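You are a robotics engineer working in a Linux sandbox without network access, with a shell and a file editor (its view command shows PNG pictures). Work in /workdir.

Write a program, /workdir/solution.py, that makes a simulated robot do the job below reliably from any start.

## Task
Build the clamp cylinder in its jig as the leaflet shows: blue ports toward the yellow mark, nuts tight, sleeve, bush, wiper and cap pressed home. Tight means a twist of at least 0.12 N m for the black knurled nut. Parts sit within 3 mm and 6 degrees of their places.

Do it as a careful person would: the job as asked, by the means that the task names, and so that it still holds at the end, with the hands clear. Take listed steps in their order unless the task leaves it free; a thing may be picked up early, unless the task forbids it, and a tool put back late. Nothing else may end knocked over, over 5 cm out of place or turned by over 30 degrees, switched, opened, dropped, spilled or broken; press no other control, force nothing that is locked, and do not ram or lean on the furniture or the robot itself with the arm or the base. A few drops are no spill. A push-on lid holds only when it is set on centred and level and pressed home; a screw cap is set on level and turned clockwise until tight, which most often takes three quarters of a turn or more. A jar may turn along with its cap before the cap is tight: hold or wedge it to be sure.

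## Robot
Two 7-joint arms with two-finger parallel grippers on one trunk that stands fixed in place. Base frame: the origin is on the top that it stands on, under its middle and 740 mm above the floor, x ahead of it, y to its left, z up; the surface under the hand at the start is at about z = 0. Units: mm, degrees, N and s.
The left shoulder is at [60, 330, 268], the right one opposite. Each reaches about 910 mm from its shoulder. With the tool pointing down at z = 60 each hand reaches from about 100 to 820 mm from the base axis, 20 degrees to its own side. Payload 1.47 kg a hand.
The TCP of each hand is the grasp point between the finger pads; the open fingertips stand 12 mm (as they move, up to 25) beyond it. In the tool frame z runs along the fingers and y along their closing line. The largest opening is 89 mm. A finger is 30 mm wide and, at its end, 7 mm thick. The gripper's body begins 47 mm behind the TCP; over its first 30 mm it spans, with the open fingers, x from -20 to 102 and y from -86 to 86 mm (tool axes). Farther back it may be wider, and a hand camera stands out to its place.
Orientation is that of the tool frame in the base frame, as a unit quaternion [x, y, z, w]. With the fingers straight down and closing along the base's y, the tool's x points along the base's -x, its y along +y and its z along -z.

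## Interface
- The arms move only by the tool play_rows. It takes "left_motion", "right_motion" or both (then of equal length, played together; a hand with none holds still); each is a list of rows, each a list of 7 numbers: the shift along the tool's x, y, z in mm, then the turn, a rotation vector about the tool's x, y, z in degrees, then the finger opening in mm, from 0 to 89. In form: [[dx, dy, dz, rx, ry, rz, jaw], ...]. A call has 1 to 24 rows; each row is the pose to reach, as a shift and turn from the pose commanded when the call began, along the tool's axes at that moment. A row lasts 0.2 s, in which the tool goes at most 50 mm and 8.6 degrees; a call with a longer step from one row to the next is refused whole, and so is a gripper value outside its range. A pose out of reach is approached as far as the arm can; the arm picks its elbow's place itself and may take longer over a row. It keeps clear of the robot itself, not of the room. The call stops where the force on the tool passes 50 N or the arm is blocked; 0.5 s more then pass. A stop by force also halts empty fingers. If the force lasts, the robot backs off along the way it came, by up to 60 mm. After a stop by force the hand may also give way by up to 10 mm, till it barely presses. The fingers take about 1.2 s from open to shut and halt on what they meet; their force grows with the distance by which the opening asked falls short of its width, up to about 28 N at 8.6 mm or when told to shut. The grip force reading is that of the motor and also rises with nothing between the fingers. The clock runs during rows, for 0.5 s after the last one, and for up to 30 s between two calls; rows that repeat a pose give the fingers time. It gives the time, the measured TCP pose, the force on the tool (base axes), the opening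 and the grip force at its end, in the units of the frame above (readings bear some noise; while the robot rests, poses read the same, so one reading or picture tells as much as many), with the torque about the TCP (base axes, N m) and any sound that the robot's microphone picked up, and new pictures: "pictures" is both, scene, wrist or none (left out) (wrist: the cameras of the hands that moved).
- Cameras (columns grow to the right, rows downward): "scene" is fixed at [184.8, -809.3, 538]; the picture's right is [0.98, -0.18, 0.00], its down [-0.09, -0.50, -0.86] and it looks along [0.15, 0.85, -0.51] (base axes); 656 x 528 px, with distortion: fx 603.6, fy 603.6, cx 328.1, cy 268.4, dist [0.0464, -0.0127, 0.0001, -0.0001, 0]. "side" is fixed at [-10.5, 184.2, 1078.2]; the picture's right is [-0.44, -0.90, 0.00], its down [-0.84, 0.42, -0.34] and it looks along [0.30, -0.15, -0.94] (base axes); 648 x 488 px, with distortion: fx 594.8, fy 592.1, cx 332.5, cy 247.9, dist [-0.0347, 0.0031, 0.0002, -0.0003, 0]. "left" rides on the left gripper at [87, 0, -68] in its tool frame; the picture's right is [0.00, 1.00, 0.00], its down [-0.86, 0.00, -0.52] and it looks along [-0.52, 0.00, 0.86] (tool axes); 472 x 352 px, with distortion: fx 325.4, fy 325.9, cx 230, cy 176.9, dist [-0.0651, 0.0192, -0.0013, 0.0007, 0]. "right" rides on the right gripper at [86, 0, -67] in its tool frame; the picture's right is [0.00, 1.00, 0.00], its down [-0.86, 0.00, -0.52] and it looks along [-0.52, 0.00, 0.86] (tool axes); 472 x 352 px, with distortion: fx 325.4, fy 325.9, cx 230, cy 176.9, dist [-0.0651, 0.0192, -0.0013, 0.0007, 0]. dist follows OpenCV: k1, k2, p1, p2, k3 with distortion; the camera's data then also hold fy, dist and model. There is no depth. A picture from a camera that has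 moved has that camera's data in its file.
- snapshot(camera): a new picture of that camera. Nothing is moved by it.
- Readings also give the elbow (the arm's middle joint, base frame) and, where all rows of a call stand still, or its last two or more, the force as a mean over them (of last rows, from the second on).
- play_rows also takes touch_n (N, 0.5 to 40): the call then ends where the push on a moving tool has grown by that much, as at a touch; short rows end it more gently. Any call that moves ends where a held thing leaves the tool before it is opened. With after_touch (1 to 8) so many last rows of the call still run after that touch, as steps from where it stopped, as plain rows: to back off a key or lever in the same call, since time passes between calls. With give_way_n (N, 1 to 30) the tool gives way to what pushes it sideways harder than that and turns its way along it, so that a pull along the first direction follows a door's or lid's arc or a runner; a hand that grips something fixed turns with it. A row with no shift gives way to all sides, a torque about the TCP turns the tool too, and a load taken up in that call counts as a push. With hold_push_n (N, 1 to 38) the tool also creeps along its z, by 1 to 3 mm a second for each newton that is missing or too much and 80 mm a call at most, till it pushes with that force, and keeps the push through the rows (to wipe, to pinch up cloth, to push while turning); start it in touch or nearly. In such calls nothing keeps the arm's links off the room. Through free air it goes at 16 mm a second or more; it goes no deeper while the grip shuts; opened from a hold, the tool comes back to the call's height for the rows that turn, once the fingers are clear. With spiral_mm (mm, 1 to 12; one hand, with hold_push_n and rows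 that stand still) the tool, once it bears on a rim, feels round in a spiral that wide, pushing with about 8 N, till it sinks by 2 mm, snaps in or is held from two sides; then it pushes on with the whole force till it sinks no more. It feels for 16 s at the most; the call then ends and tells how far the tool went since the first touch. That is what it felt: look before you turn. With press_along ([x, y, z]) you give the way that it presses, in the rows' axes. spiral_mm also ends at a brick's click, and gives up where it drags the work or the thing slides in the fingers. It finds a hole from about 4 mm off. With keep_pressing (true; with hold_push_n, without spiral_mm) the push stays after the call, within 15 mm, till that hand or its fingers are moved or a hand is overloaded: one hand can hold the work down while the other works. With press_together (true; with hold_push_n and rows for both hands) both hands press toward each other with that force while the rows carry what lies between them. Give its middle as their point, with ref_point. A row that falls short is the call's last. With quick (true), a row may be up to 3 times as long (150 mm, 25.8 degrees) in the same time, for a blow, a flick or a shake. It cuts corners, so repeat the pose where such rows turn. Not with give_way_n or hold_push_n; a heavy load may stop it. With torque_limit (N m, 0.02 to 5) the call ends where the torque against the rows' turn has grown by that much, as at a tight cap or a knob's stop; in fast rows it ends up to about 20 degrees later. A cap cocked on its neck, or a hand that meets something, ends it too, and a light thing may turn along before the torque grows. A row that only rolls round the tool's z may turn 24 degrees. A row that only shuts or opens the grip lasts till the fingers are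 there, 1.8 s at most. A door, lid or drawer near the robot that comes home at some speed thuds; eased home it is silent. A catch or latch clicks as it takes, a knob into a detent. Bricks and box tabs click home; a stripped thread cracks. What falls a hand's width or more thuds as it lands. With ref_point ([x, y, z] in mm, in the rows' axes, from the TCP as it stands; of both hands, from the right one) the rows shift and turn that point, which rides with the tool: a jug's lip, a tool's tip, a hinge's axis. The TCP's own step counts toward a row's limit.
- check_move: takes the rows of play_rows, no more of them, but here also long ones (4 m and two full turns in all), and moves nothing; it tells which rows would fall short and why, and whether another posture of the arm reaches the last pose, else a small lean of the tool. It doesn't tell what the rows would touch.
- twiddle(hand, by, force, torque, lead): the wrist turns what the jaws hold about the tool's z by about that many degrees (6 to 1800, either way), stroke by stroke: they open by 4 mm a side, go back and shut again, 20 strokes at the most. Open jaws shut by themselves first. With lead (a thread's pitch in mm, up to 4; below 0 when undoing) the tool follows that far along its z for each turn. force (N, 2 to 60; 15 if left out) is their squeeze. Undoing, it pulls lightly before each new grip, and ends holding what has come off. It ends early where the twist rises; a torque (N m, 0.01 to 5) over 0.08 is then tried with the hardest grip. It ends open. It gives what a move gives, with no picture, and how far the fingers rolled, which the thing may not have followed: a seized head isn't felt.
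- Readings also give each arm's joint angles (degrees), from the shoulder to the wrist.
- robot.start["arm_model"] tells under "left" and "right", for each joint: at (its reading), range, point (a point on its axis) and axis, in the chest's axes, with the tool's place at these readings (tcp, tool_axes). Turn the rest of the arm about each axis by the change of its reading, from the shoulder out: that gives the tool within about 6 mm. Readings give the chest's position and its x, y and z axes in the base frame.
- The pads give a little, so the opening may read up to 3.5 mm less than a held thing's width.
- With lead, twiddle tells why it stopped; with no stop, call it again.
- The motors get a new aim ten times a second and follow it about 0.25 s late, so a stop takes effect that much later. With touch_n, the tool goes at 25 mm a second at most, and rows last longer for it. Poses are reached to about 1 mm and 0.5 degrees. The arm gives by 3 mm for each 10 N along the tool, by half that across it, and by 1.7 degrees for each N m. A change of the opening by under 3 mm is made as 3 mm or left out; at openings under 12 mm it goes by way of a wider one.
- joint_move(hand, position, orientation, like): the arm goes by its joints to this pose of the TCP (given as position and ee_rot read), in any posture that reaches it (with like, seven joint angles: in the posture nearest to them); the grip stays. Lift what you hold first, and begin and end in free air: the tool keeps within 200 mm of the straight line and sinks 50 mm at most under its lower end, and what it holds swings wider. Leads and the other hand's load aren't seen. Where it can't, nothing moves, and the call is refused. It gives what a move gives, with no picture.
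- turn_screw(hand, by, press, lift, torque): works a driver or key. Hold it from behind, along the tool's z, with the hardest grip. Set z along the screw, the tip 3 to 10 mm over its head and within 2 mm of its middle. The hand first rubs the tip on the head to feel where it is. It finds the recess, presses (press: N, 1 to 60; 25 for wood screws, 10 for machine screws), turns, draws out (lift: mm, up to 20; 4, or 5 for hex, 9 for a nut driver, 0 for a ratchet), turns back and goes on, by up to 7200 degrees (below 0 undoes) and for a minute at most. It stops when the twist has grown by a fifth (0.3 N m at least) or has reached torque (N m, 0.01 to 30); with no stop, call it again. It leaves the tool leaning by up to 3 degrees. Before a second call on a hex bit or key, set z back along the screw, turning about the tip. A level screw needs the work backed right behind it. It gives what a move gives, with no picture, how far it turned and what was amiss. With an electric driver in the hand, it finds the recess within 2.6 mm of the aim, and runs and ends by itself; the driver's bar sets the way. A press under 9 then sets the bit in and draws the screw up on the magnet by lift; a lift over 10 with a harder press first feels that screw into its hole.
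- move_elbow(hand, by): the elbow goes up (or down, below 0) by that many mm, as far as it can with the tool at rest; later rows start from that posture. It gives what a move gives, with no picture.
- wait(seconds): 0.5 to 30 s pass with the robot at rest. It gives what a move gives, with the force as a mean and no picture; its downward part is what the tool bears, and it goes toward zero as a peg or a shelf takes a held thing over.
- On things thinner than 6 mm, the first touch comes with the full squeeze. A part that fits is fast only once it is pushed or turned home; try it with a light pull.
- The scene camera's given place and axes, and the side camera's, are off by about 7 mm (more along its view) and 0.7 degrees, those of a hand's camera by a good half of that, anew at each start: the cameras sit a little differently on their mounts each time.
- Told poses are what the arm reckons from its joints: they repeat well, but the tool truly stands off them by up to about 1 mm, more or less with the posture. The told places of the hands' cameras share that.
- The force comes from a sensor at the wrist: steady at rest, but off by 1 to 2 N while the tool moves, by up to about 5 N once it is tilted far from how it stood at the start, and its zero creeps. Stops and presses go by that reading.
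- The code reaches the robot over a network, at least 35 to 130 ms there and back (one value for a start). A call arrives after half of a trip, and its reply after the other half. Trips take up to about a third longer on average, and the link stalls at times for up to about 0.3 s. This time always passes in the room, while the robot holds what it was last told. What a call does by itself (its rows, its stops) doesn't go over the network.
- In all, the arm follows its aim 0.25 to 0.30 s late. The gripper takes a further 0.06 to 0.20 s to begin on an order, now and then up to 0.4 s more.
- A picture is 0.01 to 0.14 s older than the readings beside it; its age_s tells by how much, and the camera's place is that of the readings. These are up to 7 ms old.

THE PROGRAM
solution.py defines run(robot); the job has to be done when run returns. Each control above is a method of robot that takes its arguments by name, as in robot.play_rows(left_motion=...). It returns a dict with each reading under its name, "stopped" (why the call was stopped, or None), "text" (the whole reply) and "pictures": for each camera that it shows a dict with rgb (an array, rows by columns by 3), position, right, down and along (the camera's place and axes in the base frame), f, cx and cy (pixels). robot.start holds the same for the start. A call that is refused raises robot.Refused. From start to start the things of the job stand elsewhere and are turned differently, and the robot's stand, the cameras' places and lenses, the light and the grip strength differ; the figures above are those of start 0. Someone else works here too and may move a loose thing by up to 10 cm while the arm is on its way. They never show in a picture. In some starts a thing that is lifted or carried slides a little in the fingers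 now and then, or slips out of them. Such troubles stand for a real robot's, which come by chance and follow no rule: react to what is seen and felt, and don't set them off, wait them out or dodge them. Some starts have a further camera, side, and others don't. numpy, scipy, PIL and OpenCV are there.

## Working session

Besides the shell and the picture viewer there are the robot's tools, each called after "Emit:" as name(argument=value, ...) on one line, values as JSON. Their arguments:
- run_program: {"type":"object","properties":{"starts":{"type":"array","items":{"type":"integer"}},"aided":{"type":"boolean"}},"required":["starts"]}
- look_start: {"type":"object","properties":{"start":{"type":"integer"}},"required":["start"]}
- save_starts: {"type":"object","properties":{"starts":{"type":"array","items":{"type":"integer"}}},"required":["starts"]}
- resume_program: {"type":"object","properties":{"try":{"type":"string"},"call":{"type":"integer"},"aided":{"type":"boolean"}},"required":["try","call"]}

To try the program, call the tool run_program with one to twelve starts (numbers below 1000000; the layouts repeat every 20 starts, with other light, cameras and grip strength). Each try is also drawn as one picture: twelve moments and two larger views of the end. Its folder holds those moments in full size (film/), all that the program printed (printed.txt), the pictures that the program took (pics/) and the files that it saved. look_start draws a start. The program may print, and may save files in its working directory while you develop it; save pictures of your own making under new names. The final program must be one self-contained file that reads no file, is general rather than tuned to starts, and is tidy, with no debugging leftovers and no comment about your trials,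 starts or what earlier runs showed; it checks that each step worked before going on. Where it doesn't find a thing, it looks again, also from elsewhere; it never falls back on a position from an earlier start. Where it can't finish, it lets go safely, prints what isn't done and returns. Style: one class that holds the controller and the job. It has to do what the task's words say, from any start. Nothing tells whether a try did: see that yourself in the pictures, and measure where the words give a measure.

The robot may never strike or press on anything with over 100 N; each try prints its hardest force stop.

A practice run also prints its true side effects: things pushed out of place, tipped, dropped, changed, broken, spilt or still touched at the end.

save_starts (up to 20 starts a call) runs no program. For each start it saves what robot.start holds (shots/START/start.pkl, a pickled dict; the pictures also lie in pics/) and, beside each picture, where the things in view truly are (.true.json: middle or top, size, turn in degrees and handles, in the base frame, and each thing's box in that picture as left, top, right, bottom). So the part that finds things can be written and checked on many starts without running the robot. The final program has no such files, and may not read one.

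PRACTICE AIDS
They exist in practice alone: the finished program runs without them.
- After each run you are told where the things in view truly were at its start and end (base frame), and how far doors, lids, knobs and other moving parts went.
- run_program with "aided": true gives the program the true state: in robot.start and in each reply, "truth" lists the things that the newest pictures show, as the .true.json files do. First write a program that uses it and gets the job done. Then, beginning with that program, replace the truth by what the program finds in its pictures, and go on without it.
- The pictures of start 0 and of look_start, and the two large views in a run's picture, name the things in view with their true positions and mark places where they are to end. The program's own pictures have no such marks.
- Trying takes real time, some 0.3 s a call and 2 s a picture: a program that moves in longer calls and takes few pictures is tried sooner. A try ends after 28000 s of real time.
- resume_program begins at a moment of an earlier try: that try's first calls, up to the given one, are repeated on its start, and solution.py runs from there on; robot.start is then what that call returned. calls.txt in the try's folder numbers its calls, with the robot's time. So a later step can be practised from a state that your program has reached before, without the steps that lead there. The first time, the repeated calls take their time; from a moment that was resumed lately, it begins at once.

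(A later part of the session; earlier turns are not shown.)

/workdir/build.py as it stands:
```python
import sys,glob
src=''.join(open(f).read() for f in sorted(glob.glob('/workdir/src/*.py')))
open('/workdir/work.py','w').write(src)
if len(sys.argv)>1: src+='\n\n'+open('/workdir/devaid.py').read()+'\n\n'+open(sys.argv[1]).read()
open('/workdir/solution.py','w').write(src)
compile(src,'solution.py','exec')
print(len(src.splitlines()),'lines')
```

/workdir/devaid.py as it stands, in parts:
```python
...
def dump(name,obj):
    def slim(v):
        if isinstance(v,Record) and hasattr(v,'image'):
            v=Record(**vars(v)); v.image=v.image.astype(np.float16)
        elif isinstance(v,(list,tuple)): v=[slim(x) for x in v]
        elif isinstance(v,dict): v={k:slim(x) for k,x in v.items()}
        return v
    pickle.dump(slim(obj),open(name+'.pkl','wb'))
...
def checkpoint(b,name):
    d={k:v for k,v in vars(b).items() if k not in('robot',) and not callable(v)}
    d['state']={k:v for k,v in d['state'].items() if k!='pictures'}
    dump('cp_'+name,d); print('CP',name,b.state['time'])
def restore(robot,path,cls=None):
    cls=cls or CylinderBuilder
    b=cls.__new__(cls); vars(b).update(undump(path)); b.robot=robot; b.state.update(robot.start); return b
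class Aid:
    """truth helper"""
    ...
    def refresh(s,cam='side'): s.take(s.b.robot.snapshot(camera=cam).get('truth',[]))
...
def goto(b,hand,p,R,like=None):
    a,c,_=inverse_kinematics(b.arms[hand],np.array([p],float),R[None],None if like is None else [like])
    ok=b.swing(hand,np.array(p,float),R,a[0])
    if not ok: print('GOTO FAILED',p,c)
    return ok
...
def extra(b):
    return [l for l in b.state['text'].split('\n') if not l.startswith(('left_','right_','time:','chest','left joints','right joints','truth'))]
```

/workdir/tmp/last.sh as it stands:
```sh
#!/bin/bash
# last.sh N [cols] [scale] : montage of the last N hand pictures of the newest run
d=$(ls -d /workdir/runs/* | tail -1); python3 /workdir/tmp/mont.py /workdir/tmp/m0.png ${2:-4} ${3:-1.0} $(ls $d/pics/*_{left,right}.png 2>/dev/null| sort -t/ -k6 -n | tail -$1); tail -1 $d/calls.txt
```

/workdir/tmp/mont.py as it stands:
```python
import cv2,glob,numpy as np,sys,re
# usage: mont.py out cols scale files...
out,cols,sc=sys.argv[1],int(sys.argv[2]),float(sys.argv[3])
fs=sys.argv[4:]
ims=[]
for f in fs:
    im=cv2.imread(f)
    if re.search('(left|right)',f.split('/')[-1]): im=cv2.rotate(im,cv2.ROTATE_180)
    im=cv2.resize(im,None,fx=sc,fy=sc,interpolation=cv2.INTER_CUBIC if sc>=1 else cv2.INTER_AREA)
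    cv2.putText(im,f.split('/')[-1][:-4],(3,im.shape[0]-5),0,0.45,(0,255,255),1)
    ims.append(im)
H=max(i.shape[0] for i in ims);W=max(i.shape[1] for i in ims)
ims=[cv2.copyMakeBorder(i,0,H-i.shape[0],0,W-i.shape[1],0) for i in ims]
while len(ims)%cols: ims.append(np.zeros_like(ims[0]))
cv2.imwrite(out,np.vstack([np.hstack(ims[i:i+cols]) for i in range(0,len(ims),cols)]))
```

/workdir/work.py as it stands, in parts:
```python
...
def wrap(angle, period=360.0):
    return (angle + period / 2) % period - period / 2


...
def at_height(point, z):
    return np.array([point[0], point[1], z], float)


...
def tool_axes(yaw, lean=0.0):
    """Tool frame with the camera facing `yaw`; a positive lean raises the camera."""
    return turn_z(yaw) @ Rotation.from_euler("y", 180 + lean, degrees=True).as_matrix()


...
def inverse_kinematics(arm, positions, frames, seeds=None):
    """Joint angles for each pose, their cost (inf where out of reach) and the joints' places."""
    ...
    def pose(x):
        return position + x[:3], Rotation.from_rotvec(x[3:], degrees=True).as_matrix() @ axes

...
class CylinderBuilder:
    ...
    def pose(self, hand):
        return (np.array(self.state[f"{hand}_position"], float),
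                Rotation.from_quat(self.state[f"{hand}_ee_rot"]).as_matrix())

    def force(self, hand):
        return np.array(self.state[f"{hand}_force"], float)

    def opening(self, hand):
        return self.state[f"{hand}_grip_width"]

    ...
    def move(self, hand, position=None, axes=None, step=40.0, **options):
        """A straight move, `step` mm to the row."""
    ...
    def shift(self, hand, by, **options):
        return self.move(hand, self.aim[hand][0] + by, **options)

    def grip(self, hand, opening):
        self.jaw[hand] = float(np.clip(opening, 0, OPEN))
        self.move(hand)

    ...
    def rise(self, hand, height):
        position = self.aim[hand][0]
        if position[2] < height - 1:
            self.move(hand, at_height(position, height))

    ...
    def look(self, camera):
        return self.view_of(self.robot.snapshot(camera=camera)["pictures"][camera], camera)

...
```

Emit:
resume_program(try="021_start10", call=243, aided=true)

```text
start 10: the program ran to its end; ended at 293 s after 61 calls; force stops 0; side effects: none; picture: runs/022_start10/film.png
truly, at the start (base frame, mm): end cover middle [452.0, 128.0, 59.0], turned 139.0 degrees; piston rod middle [331.0, 156.0, 64.0], turned -71.0 degrees; black gasket middle [462.0, 361.0, 28.0], turned -88.0 degrees; black gasket middle [465.0, 277.0, 28.0], turned -88.0 degrees; blue piston seal middle [372.0, 358.0, 29.0], turned -88.0 degrees; white guide ring middle [375.0, 274.0, 29.0], turned -88.0 degrees; dark piston plate middle [552.0, 364.0, 29.0], turned -88.0 degrees; cylinder barrel middle [275.0, 46.0, 28.0], turned -5.0 degrees; rod cover middle [542.0, -100.0, 14.0], turned 158.0 degrees; brass cushion sleeve middle [536.0, 8.0, 7.0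], turned -136.0 degrees; bronze rod bush middle [301.0, -88.0, 12.0], turned -131.0 degrees; green wiper ring middle [491.0, -300.0, 30.0], turned -96.0 degrees; red thread cap middle [227.0, -317.0, 9.0], turned -56.0 degrees; black knurled nut middle [228.0, -24.0, 8.0], turned -36.0 degrees; black knurled nut middle [447.0, -150.0, 8.0], turned 141.0 degrees; black knurled nut middle [405.0, -247.0, 26.0], turned 114.0 degrees
truly, at the end (base frame, mm): end cover middle [400.0, 0.0, 69.0], turned -90.0 degrees; piston rod middle [400.0, 0.0, 91.0], turned -39.0 degrees; black gasket middle [400.0, 0.0, 92.0], turned -90.0 degrees; black gasket middle [400.0, 0.0, 32.0], turned -89.0 degrees; dark piston plate middle [400.0, 0.0, 59.0], turned -88.0 degrees; cylinder barrel middle [400.0, 0.0, 62.0], turned 56.0 degrees; rod cover middle [400.0, 0.0, 99.0], turned -90.0 degrees; brass cushion sleeve middle [400.0, 0.0, 70.0], turned 17.0 degrees; bronze rod bush middle [301.0, -88.0, 12.0], turned -131.0 degrees; green wiper ring middle [491.0, -300.0, 30.0], turned -96.0 degrees; red thread cap middle [227.0, -317.0, 9.0], turned -56.0 degrees; black knurled nut middle [228.0, -24.0, 8.0], turned -36.0 degrees; black knurled nut middle [447.0, -150.0, 8.0], turned 141.0 degrees; black knurled nut middle [405.0, -247.0, 26.0], turned 114.0 degrees; black knurled nut middle [222.0, -208.0, 8.0], turned -21.0 degrees; grey parts board middle [464.0, -272.0, 14.0], turned -96.0 degrees
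barrel shut t 234.0 [274.9  45.7  69.1] e [-0.1 -0.3  0.1] F [-0.2, 0.0, -0.2] T [-0.01, -0.03, 0.0] w 46.1 g 26.7  
   T [275.0, 46.0, 214.0] 0 [186.0, 242.0]
   T [401.0, -1.0, 194.0] 0 [166.0, 222.0]
low t 245.8 [400.5  -0.4 122.5] e [0. 0. 0.] F [0.0, -0.6, -1.4] T [0.08, -0.02, 0.0] w 46.1 g 27.7 stopped in row 7 (left hand): the force on the tool changed  
   T [401.0, -1.0, 81.0] 0 [53.0, 109.0]
None
   T [400.0, 0.0, 62.0] 0 [34.0, 90.0]
CP barrel 247.8
gasket shut t 253.6 [461.9 361.1  46.3] e [-0.1  0.1  0.3] F [0.1, -0.1, 1.1] T [0.01, 0.02, -0.01] w 36.0 g 1.2  
   T [461.0, 361.0, 187.0] 0 [185.0, 189.0]
   T [400.0, 0.0, 166.0] 0 [164.0, 169.0]
low t 261.9 [399.7   0.1 115.2] e [-0.5  0.3 -0.8] F [0.5, -0.1, -0.7] T [0.03, 0.07, 0.0] w 52.1 g 27.4  
   T [400.0, 0.0, 99.0] 0 [97.0, 101.0]
None
   T [400.0, 0.0, 92.0] 0 [90.0, 94.0]
CP gasket2 264.1
158.0 0.05314496143990105
rod cover shut t 275.6 [542.  -99.8  34.4] e [0.  0.2 0.4] F [-0.3, 0.2, 0.4] T [-0.04, -0.04, 0.0] w 58.1 g 27.2  
   T [543.0, -100.0, 200.0] 0 [186.0, 213.0]
   T [400.0, 0.0, 179.0] 0 [166.0, 193.0]
low t 289.7 [399.9   0.1 119.3] e [0. 0. 0.] F [-0.5, -0.3, 0.6] T [-0.01, -0.01, 0.01] w 58.1 g 27.6 stopped in row 22 (right hand): the force on the tool change 
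   T [400.0, 0.0, 99.0] 0 [85.0, 112.0]
None
   T [400.0, 0.0, 99.0] 0 [85.0, 112.0]
CP rodcover 292.4
  T black gasket [400.0, 0.0, 92.0] yaw -90.0 tilt 0 [90.0, 94.0]
  T black gasket [400.0, 0.0, 32.0] yaw -89.0 tilt 0 [30.0, 34.0]
  T cylinder barrel [400.0, 0.0, 62.0] yaw 56.0 tilt 0 [34.0, 90.0]
  T piston rod [400.0, 0.0, 91.0] yaw -39.0 tilt 0 [27.0, 154.0]
```

```bash
cd /workdir && tmp/last.sh 12
```

```text
304 292.6 s snapshot
```

View /workdir/tmp/m0.png

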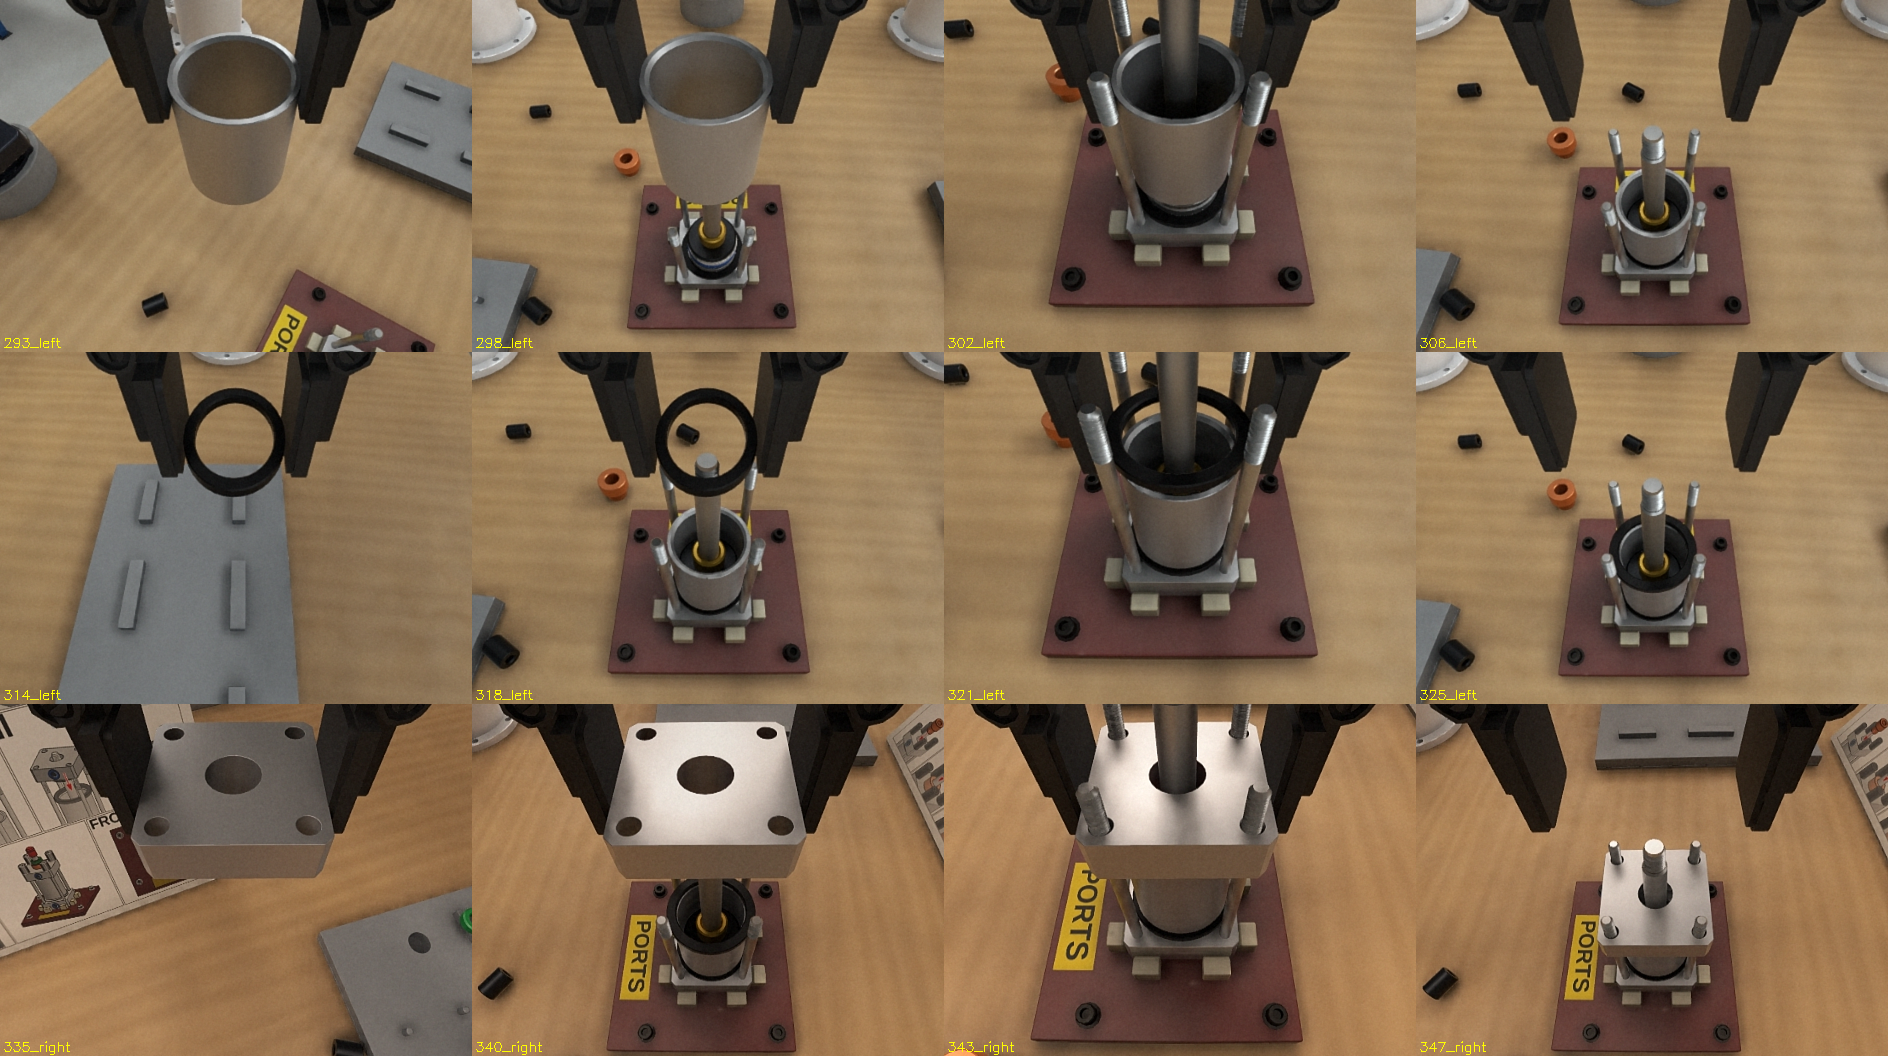

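```bash
cd /workdir && cat > tmp/e2.py <<'E'
def run(robot):
    b=restore(robot,'/workdir/runs/022_start10/cp_rodcover.pkl',Dev); A=Aid(b); A.refresh(); A.refresh('scene')
    h='right'; J=np.array([399.8,-0.1,0])
    def near(word,p):
        A.refresh(); l=[x for n in A.known if word in n for x in A.known[n]]; return min(l,key=lambda x:np.linalg.norm(np.array(x['centre'])-p))
    def st(tag=''):
        x=extra(b); t=near('nut',b.pose(h)[0]); print(tag,b.state['time'],b.pose(h)[0],b.force(h),b.opening(h),t['centre'],t['yaw'],t['tilt'],[y[:60] for y in x])
    t=near('nut',[447,-150,8]); c=np.array(t['centre']); yaw=t['yaw']-90
    b.jaw[h]=32; R=tool_axes(yaw); p=c-R@[-3,0,19]
    goto(b,h,at_height(p,150),R); b.move(h,p+[0,0,20]); b.look(h); b.move(h,p,step=5,touch_n=4); b.look(h); b.grip(h,0); st('shut'); b.rise(h,220); b.look(h)
    T=J+[-22,-22,0]
    ys=np.arange(0,360,15); L=90
    a,cs,_=inverse_kinematics(b.arms[h],np.array([at_height(T,145)-tool_axes(y,L)@[-3,0,19] for y in ys]),np.array([tool_axes(y,L) for y in ys])); print(dict(zip(ys.tolist(),cs.round(1).tolist())))
    k=int(np.argmin(cs+[0 if abs(wrap(y-225))<80 else 99 for y in ys])); R=tool_axes(ys[k],L); p=at_height(T,137)-R@[-3,0,19]; print(ys[k],a[k])
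    goto(b,h,p+[0,0,80],R,a[k]); st('over'); b.look(h); b.move(h,p+[0,0,6]); st('near'); b.look(h); checkpoint(b,'nutnear')
    b.move(h,p-[0,0,10],step=1,touch_n=3); st('touch'); b.look(h)
    b.grip(h,26); st('open'); b.look(h); b.shift(h,[0,0,50]); b.look(h); st('up'); checkpoint(b,'nuton')
    dump('views',b.log)
E
python3 build.py tmp/e2.py
```

```text
717 lines
```

Emit:
resume_program(try="022_start10", call=304, aided=true)

```text
start 10: the program ran to its end; ended at 312 s after 27 calls; force stops 0; side effects: none; picture: runs/023_start10/film.png
truly, at the start (base frame, mm): end cover middle [452.0, 128.0, 59.0], turned 139.0 degrees; piston rod middle [331.0, 156.0, 64.0], turned -71.0 degrees; black gasket middle [462.0, 361.0, 28.0], turned -88.0 degrees; black gasket middle [465.0, 277.0, 28.0], turned -88.0 degrees; blue piston seal middle [372.0, 358.0, 29.0], turned -88.0 degrees; white guide ring middle [375.0, 274.0, 29.0], turned -88.0 degrees; dark piston plate middle [552.0, 364.0, 29.0], turned -88.0 degrees; cylinder barrel middle [275.0, 46.0, 28.0], turned -5.0 degrees; rod cover middle [542.0, -100.0, 14.0], turned 158.0 degrees; brass cushion sleeve middle [536.0, 8.0, 7.0], turned -136.0 degrees; bronze rod bush middle [301.0, -88.0, 12.0], turned -131.0 degrees; green wiper ring middle [491.0, -300.0, 30.0], turned -96.0 degrees; red thread cap middle [227.0, -317.0, 9.0], turned -56.0 degrees; black knurled nut middle [228.0, -24.0, 8.0], turned -36.0 degrees; black knurled nut middle [447.0, -150.0, 8.0], turned 141.0 degrees; black knurled nut middle [405.0, -247.0, 26.0], turned 114.0 degrees
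truly, at the end (base frame, mm): end cover middle [400.0, 0.0, 69.0], turned -90.0 degrees; piston rod middle [400.0, 0.0, 91.0], turned -39.0 degrees; black gasket middle [400.0, 0.0, 32.0], turned -89.0 degrees; blue piston seal middle [400.0, 0.0, 47.0], turned -88.0 degrees; white guide ring middle [400.0, 0.0, 53.0], turned -88.0 degrees; dark piston plate middle [400.0, 0.0, 59.0], turned -88.0 degrees; cylinder barrel middle [400.0, 0.0, 62.0], turned 56.0 degrees; rod cover middle [400.0, 0.0, 99.0], turned -90.0 degrees; brass cushion sleeve middle [400.0, 0.0, 70.0], turned 17.0 degrees; bronze rod bush middle [301.0, -88.0, 12.0], turned -131.0 degrees; green wiper ring middle [491.0, -300.0, 30.0], turned -96.0 degrees; red thread cap middle [227.0, -317.0, 9.0], turned -56.0 degrees; black knurled nut middle [228.0, -24.0, 8.0], turned -36.0 degrees; black knurled nut middle [447.0, -150.0, 8.0], turned 141.0 degrees; black knurled nut middle [408.0, -246.0, 25.0], turned 29.0 degrees; black knurled nut middle [222.0, -208.0, 8.0], turned -21.0 degrees
shut 297.8 [ 446.1 -152.2   42. ] [-0.3  0.2  0.2] 0.0 [447.0, -150.0, 8.0] 141.0 90 []
{0: 0.3, 15: inf, 30: inf, 45: inf, 60: inf, 75: inf, 90: 0.3, 105: 0.3, 120: 0.4, 135: 0.4, 150: 0.5, 165: 1.0, 180: 1.8, 195: 2.9, 210: 2.6, 225: inf, 240: 2.6, 255: 2.8, 270: 1.7, 285: 0.9, 300: 0.5, 315: 0.4, 330: 0.4, 345: 0.3}
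300 [  -5.3   33.5   14.8  120.9   66.    93.3 -152.5]
over 306.1 [387.9 -38.7 219.9] [ 2.5 -1.5 -2.4] 0.0 [447.0, -150.0, 8.0] 141.0 90 []
near 307.1 [387.3 -38.8 146.1] [ 2.4 -1.6 -2.2] 0.0 [447.0, -150.0, 8.0] 141.0 90 []
CP nutnear 307.1
touch 309.3 [387.9 -38.4 141.3] [ 2.6 -1.4 -1.6] 0.0 [447.0, -150.0, 8.0] 141.0 90 ['stopped in row 7 (right hand): the force on the tool changed']
open 310.8 [387.9 -38.4 141.3] [ 2.7 -1.6 -2.1] 25.9 [447.0, -150.0, 8.0] 141.0 90 []
up 311.8 [387.6 -38.8 191.3] [ 2.5 -1.4 -2.3] 25.9 [447.0, -150.0, 8.0] 141.0 90 []
CP nuton 311.8
```

```bash
cd /workdir && tmp/last.sh 8
```

```text
331 311.9 s snapshot
```

View /workdir/tmp/m0.png

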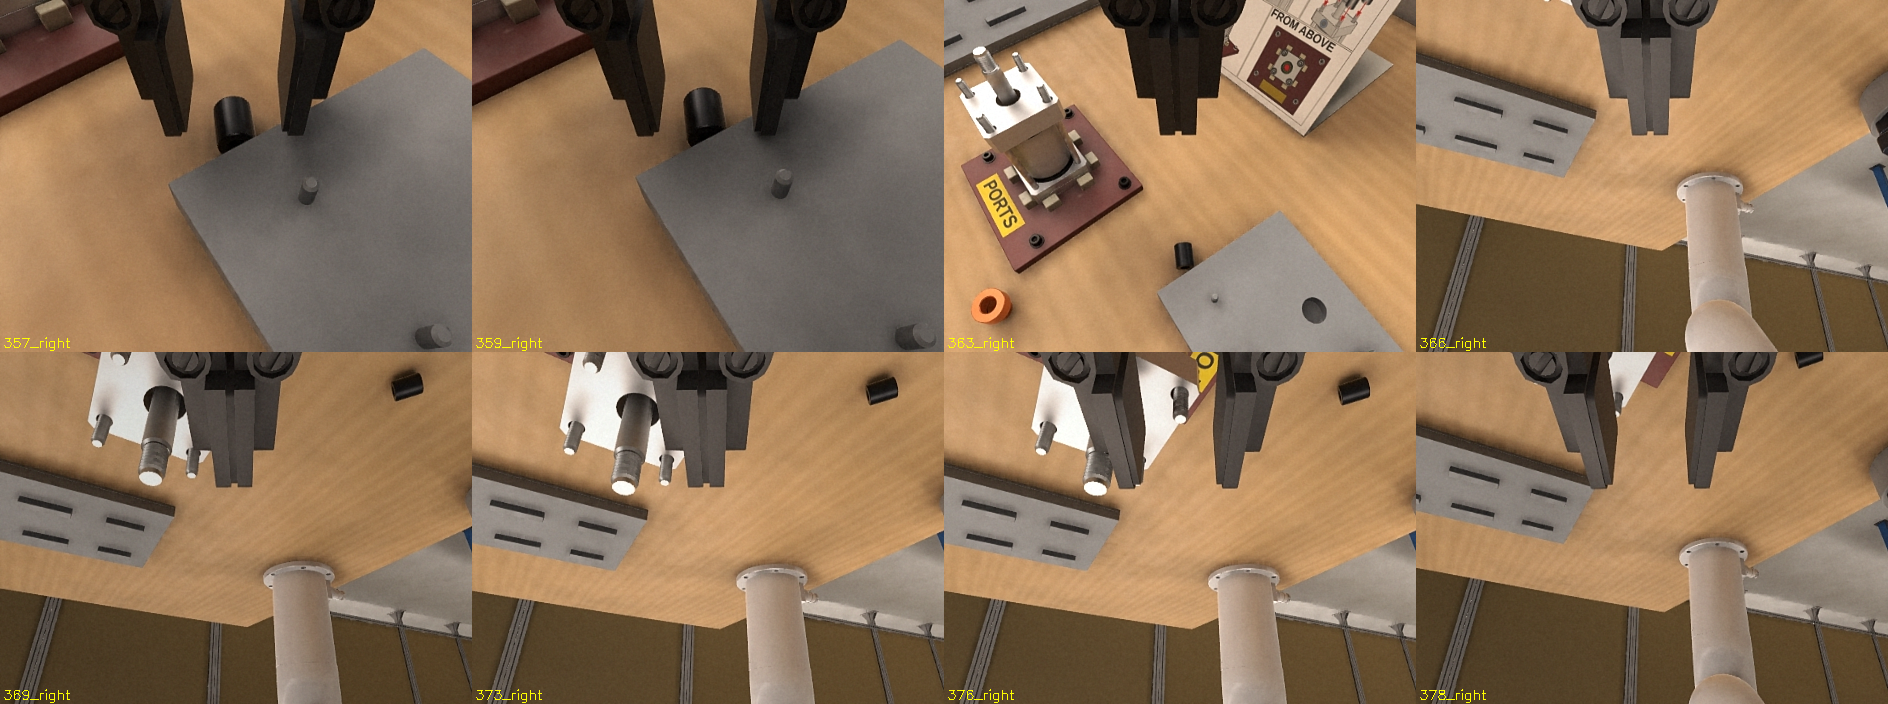

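```bash
cd /workdir && sed -i 's/\[447,-150,8\]/[228,-24,8]/; s/yaw=t\[.yaw.\]-90/yaw=t["yaw"]+90/' tmp/e2.py && python3 build.py tmp/e2.py
```

```text
717 lines
```

Emit:
resume_program(try="022_start10", call=304, aided=true)

```text
start 10: the program ran to its end; ended at 316 s after 27 calls; force stops 0; side effects: none; picture: runs/024_start10/film.png
truly, at the start (base frame, mm): end cover middle [452.0, 128.0, 59.0], turned 139.0 degrees; piston rod middle [331.0, 156.0, 64.0], turned -71.0 degrees; black gasket middle [462.0, 361.0, 28.0], turned -88.0 degrees; black gasket middle [465.0, 277.0, 28.0], turned -88.0 degrees; blue piston seal middle [372.0, 358.0, 29.0], turned -88.0 degrees; white guide ring middle [375.0, 274.0, 29.0], turned -88.0 degrees; dark piston plate middle [552.0, 364.0, 29.0], turned -88.0 degrees; cylinder barrel middle [275.0, 46.0, 28.0], turned -5.0 degrees; rod cover middle [542.0, -100.0, 14.0], turned 158.0 degrees; brass cushion sleeve middle [536.0, 8.0, 7.0], turned -136.0 degrees; bronze rod bush middle [301.0, -88.0, 12.0], turned -131.0 degrees; green wiper ring middle [491.0, -300.0, 30.0], turned -96.0 degrees; red thread cap middle [227.0, -317.0, 9.0], turned -56.0 degrees; black knurled nut middle [228.0, -24.0, 8.0], turned -36.0 degrees; black knurled nut middle [447.0, -150.0, 8.0], turned 141.0 degrees; black knurled nut middle [405.0, -247.0, 26.0], turned 114.0 degrees
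truly, at the end (base frame, mm): end cover middle [400.0, 0.0, 69.0], turned -90.0 degrees; piston rod middle [400.0, 0.0, 91.0], turned -39.0 degrees; black gasket middle [400.0, 0.0, 32.0], turned -89.0 degrees; cylinder barrel middle [400.0, 0.0, 62.0], turned 56.0 degrees; rod cover middle [400.0, 0.0, 99.0], turned -90.0 degrees; bronze rod bush middle [301.0, -88.0, 12.0], turned -131.0 degrees; green wiper ring middle [491.0, -300.0, 30.0], turned -96.0 degrees; red thread cap middle [227.0, -317.0, 9.0], turned -56.0 degrees; black knurled nut middle [378.0, -22.0, 128.0], turned -59.0 degrees; black knurled nut middle [447.0, -150.0, 8.0], turned 141.0 degrees; black knurled nut middle [405.0, -247.0, 26.0], turned 114.0 degrees; black knurled nut middle [222.0, -208.0, 8.0], turned -21.0 degrees; grey parts board middle [464.0, -272.0, 14.0], turned -96.0 degrees; leaflet middle [726.0, 84.0, 133.0], turned -89.0 degrees; grey parts board middle [458.0, 319.0, 13.0], turned -88.0 degrees
shut 303.5 [226.8 -26.3  27. ] [-0.5  0.2  0.1] 16.1 [228.0, -24.0, 8.0] 144.0 90 []
{0: 0.3, 15: inf, 30: inf, 45: inf, 60: inf, 75: inf, 90: 0.3, 105: 0.3, 120: 0.4, 135: 0.4, 150: 0.5, 165: 1.0, 180: 1.8, 195: 2.9, 210: 2.6, 225: inf, 240: 2.6, 255: 2.8, 270: 1.7, 285: 0.9, 300: 0.5, 315: 0.4, 330: 0.4, 345: 0.3}
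300 [  -5.3   33.5   14.8  120.9   66.    93.3 -152.5]
over 308.3 [386.4 -38.4 219.7] [ 2.  -1.5 -2.7] 16.1 [377.0, -22.0, 218.0] -59.0 0 []
near 309.3 [387.3 -38.5 145.7] [ 2.7 -1.4 -2.4] 16.1 [378.0, -22.0, 144.0] -59.0 0 []
CP nutnear 309.3
touch 313.2 [387.2 -38.7 129.5] [ 3.4 -1.5 -4.9] 16.1 [378.0, -22.0, 128.0] -59.0 0 []
open 314.5 [386.7 -38.3 130.2] [ 2.8 -1.7 -2.4] 25.7 [378.0, -22.0, 128.0] -59.0 0 []
up 315.7 [386.7 -37.7 180.1] [ 2.6 -1.7 -2.5] 25.7 [378.0, -22.0, 128.0] -59.0 0 []
CP nuton 315.7
```

```bash
cd /workdir && tmp/last.sh 8
```

```text
331 315.8 s snapshot
```

View /workdir/tmp/m0.png

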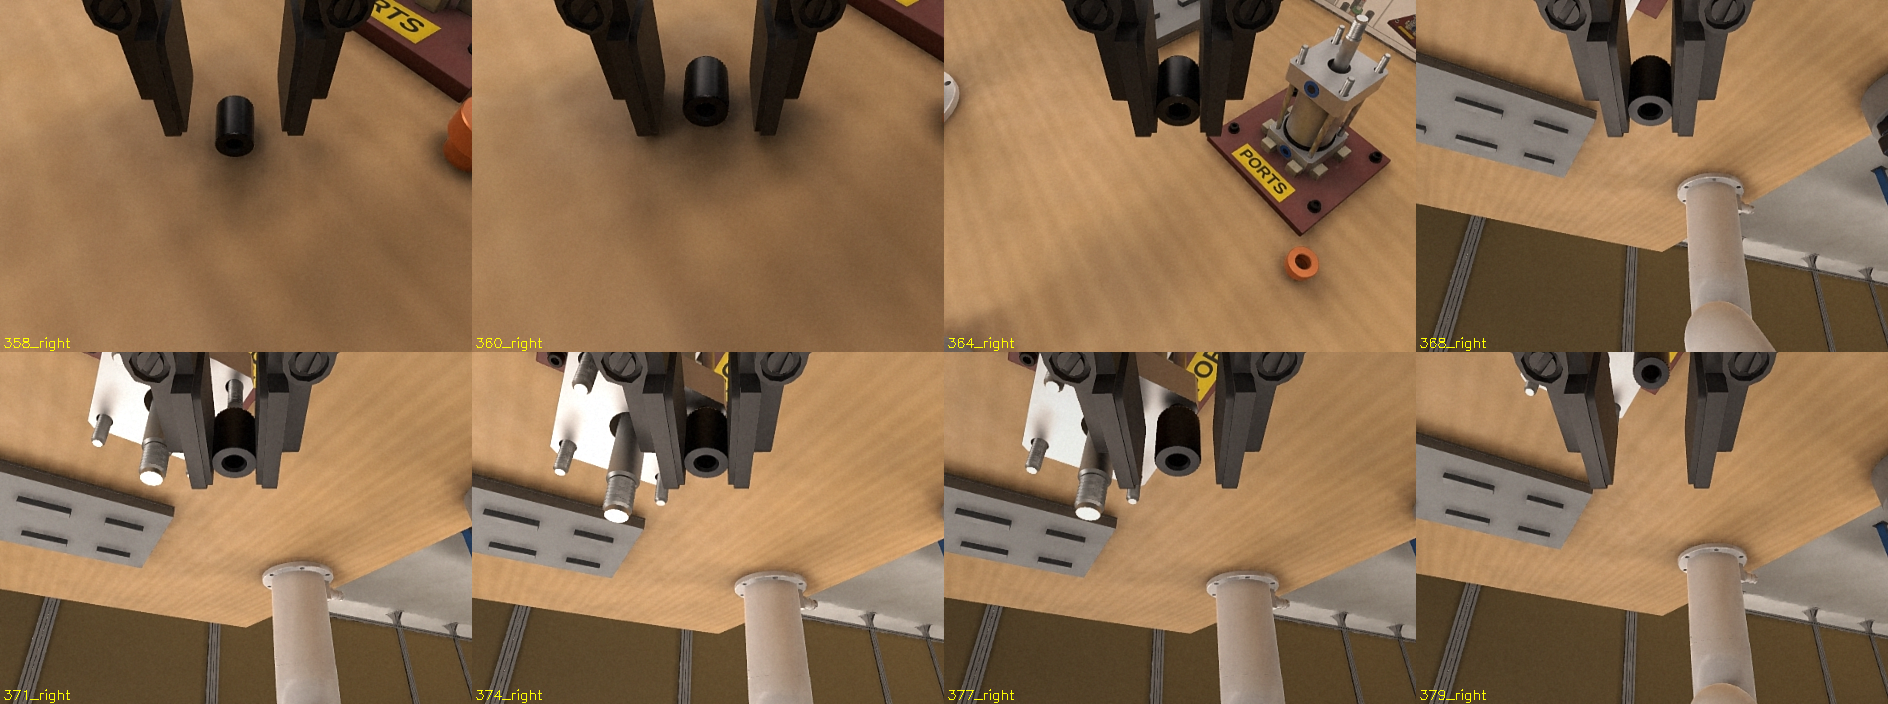

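```bash
cd /workdir && ls && ls src tmp runs && wc -l src/*.py devaid.py && cat build.py
```

```text
__pycache__
build.py
devaid.py
devlib.py
pics
runs
shots
solution.py
src
start0
tmp
work.py
runs:
002_start0
003_start0
004_start0
005_start0
006_start0
008_start0
008_start18
008_start3
009_start10
010_start10
011_start10
012_start10
013_start10
014_start10
015_start10
016_start10
017_start10
018_start10
019_start10
020_start10
021_start10
022_start10
023_start10
024_start10

src:
10_head.py
20_geometry.py
30_camera.py
35_fit.py
40_jig.py
60_class.py

tmp:
a.png
a.py
b.png
beside.py
cal.py
cal0.pkl
cal2.py
carry.py
crop.py
dv.py
e1.py
e2.py
exp.py
fcal.py
geo.py
last.sh
m0.png
m1.png
m2.png
m3.png
m4.png
m5.png
m6.png
m7.png
m8.png
m9.png
mont.py
rect.py
rep.py
tab.py
top0.png
top1.png
vis.py
   27 src/10_head.py
  106 src/20_geometry.py
  193 src/30_camera.py
   37 src/35_fit.py
   76 src/40_jig.py
  193 src/60_class.py
   63 devaid.py
  695 total
import sys,glob
src=''.join(open(f).read() for f in sorted(glob.glob('/workdir/src/*.py')))
open('/workdir/work.py','w').write(src)
if len(sys.argv)>1: src+='\n\n'+open('/workdir/devaid.py').read()+'\n\n'+open(sys.argv[1]).read()
open('/workdir/solution.py','w').write(src)
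compile(src,'solution.py','exec')
print(len(src.splitlines()),'lines')
```

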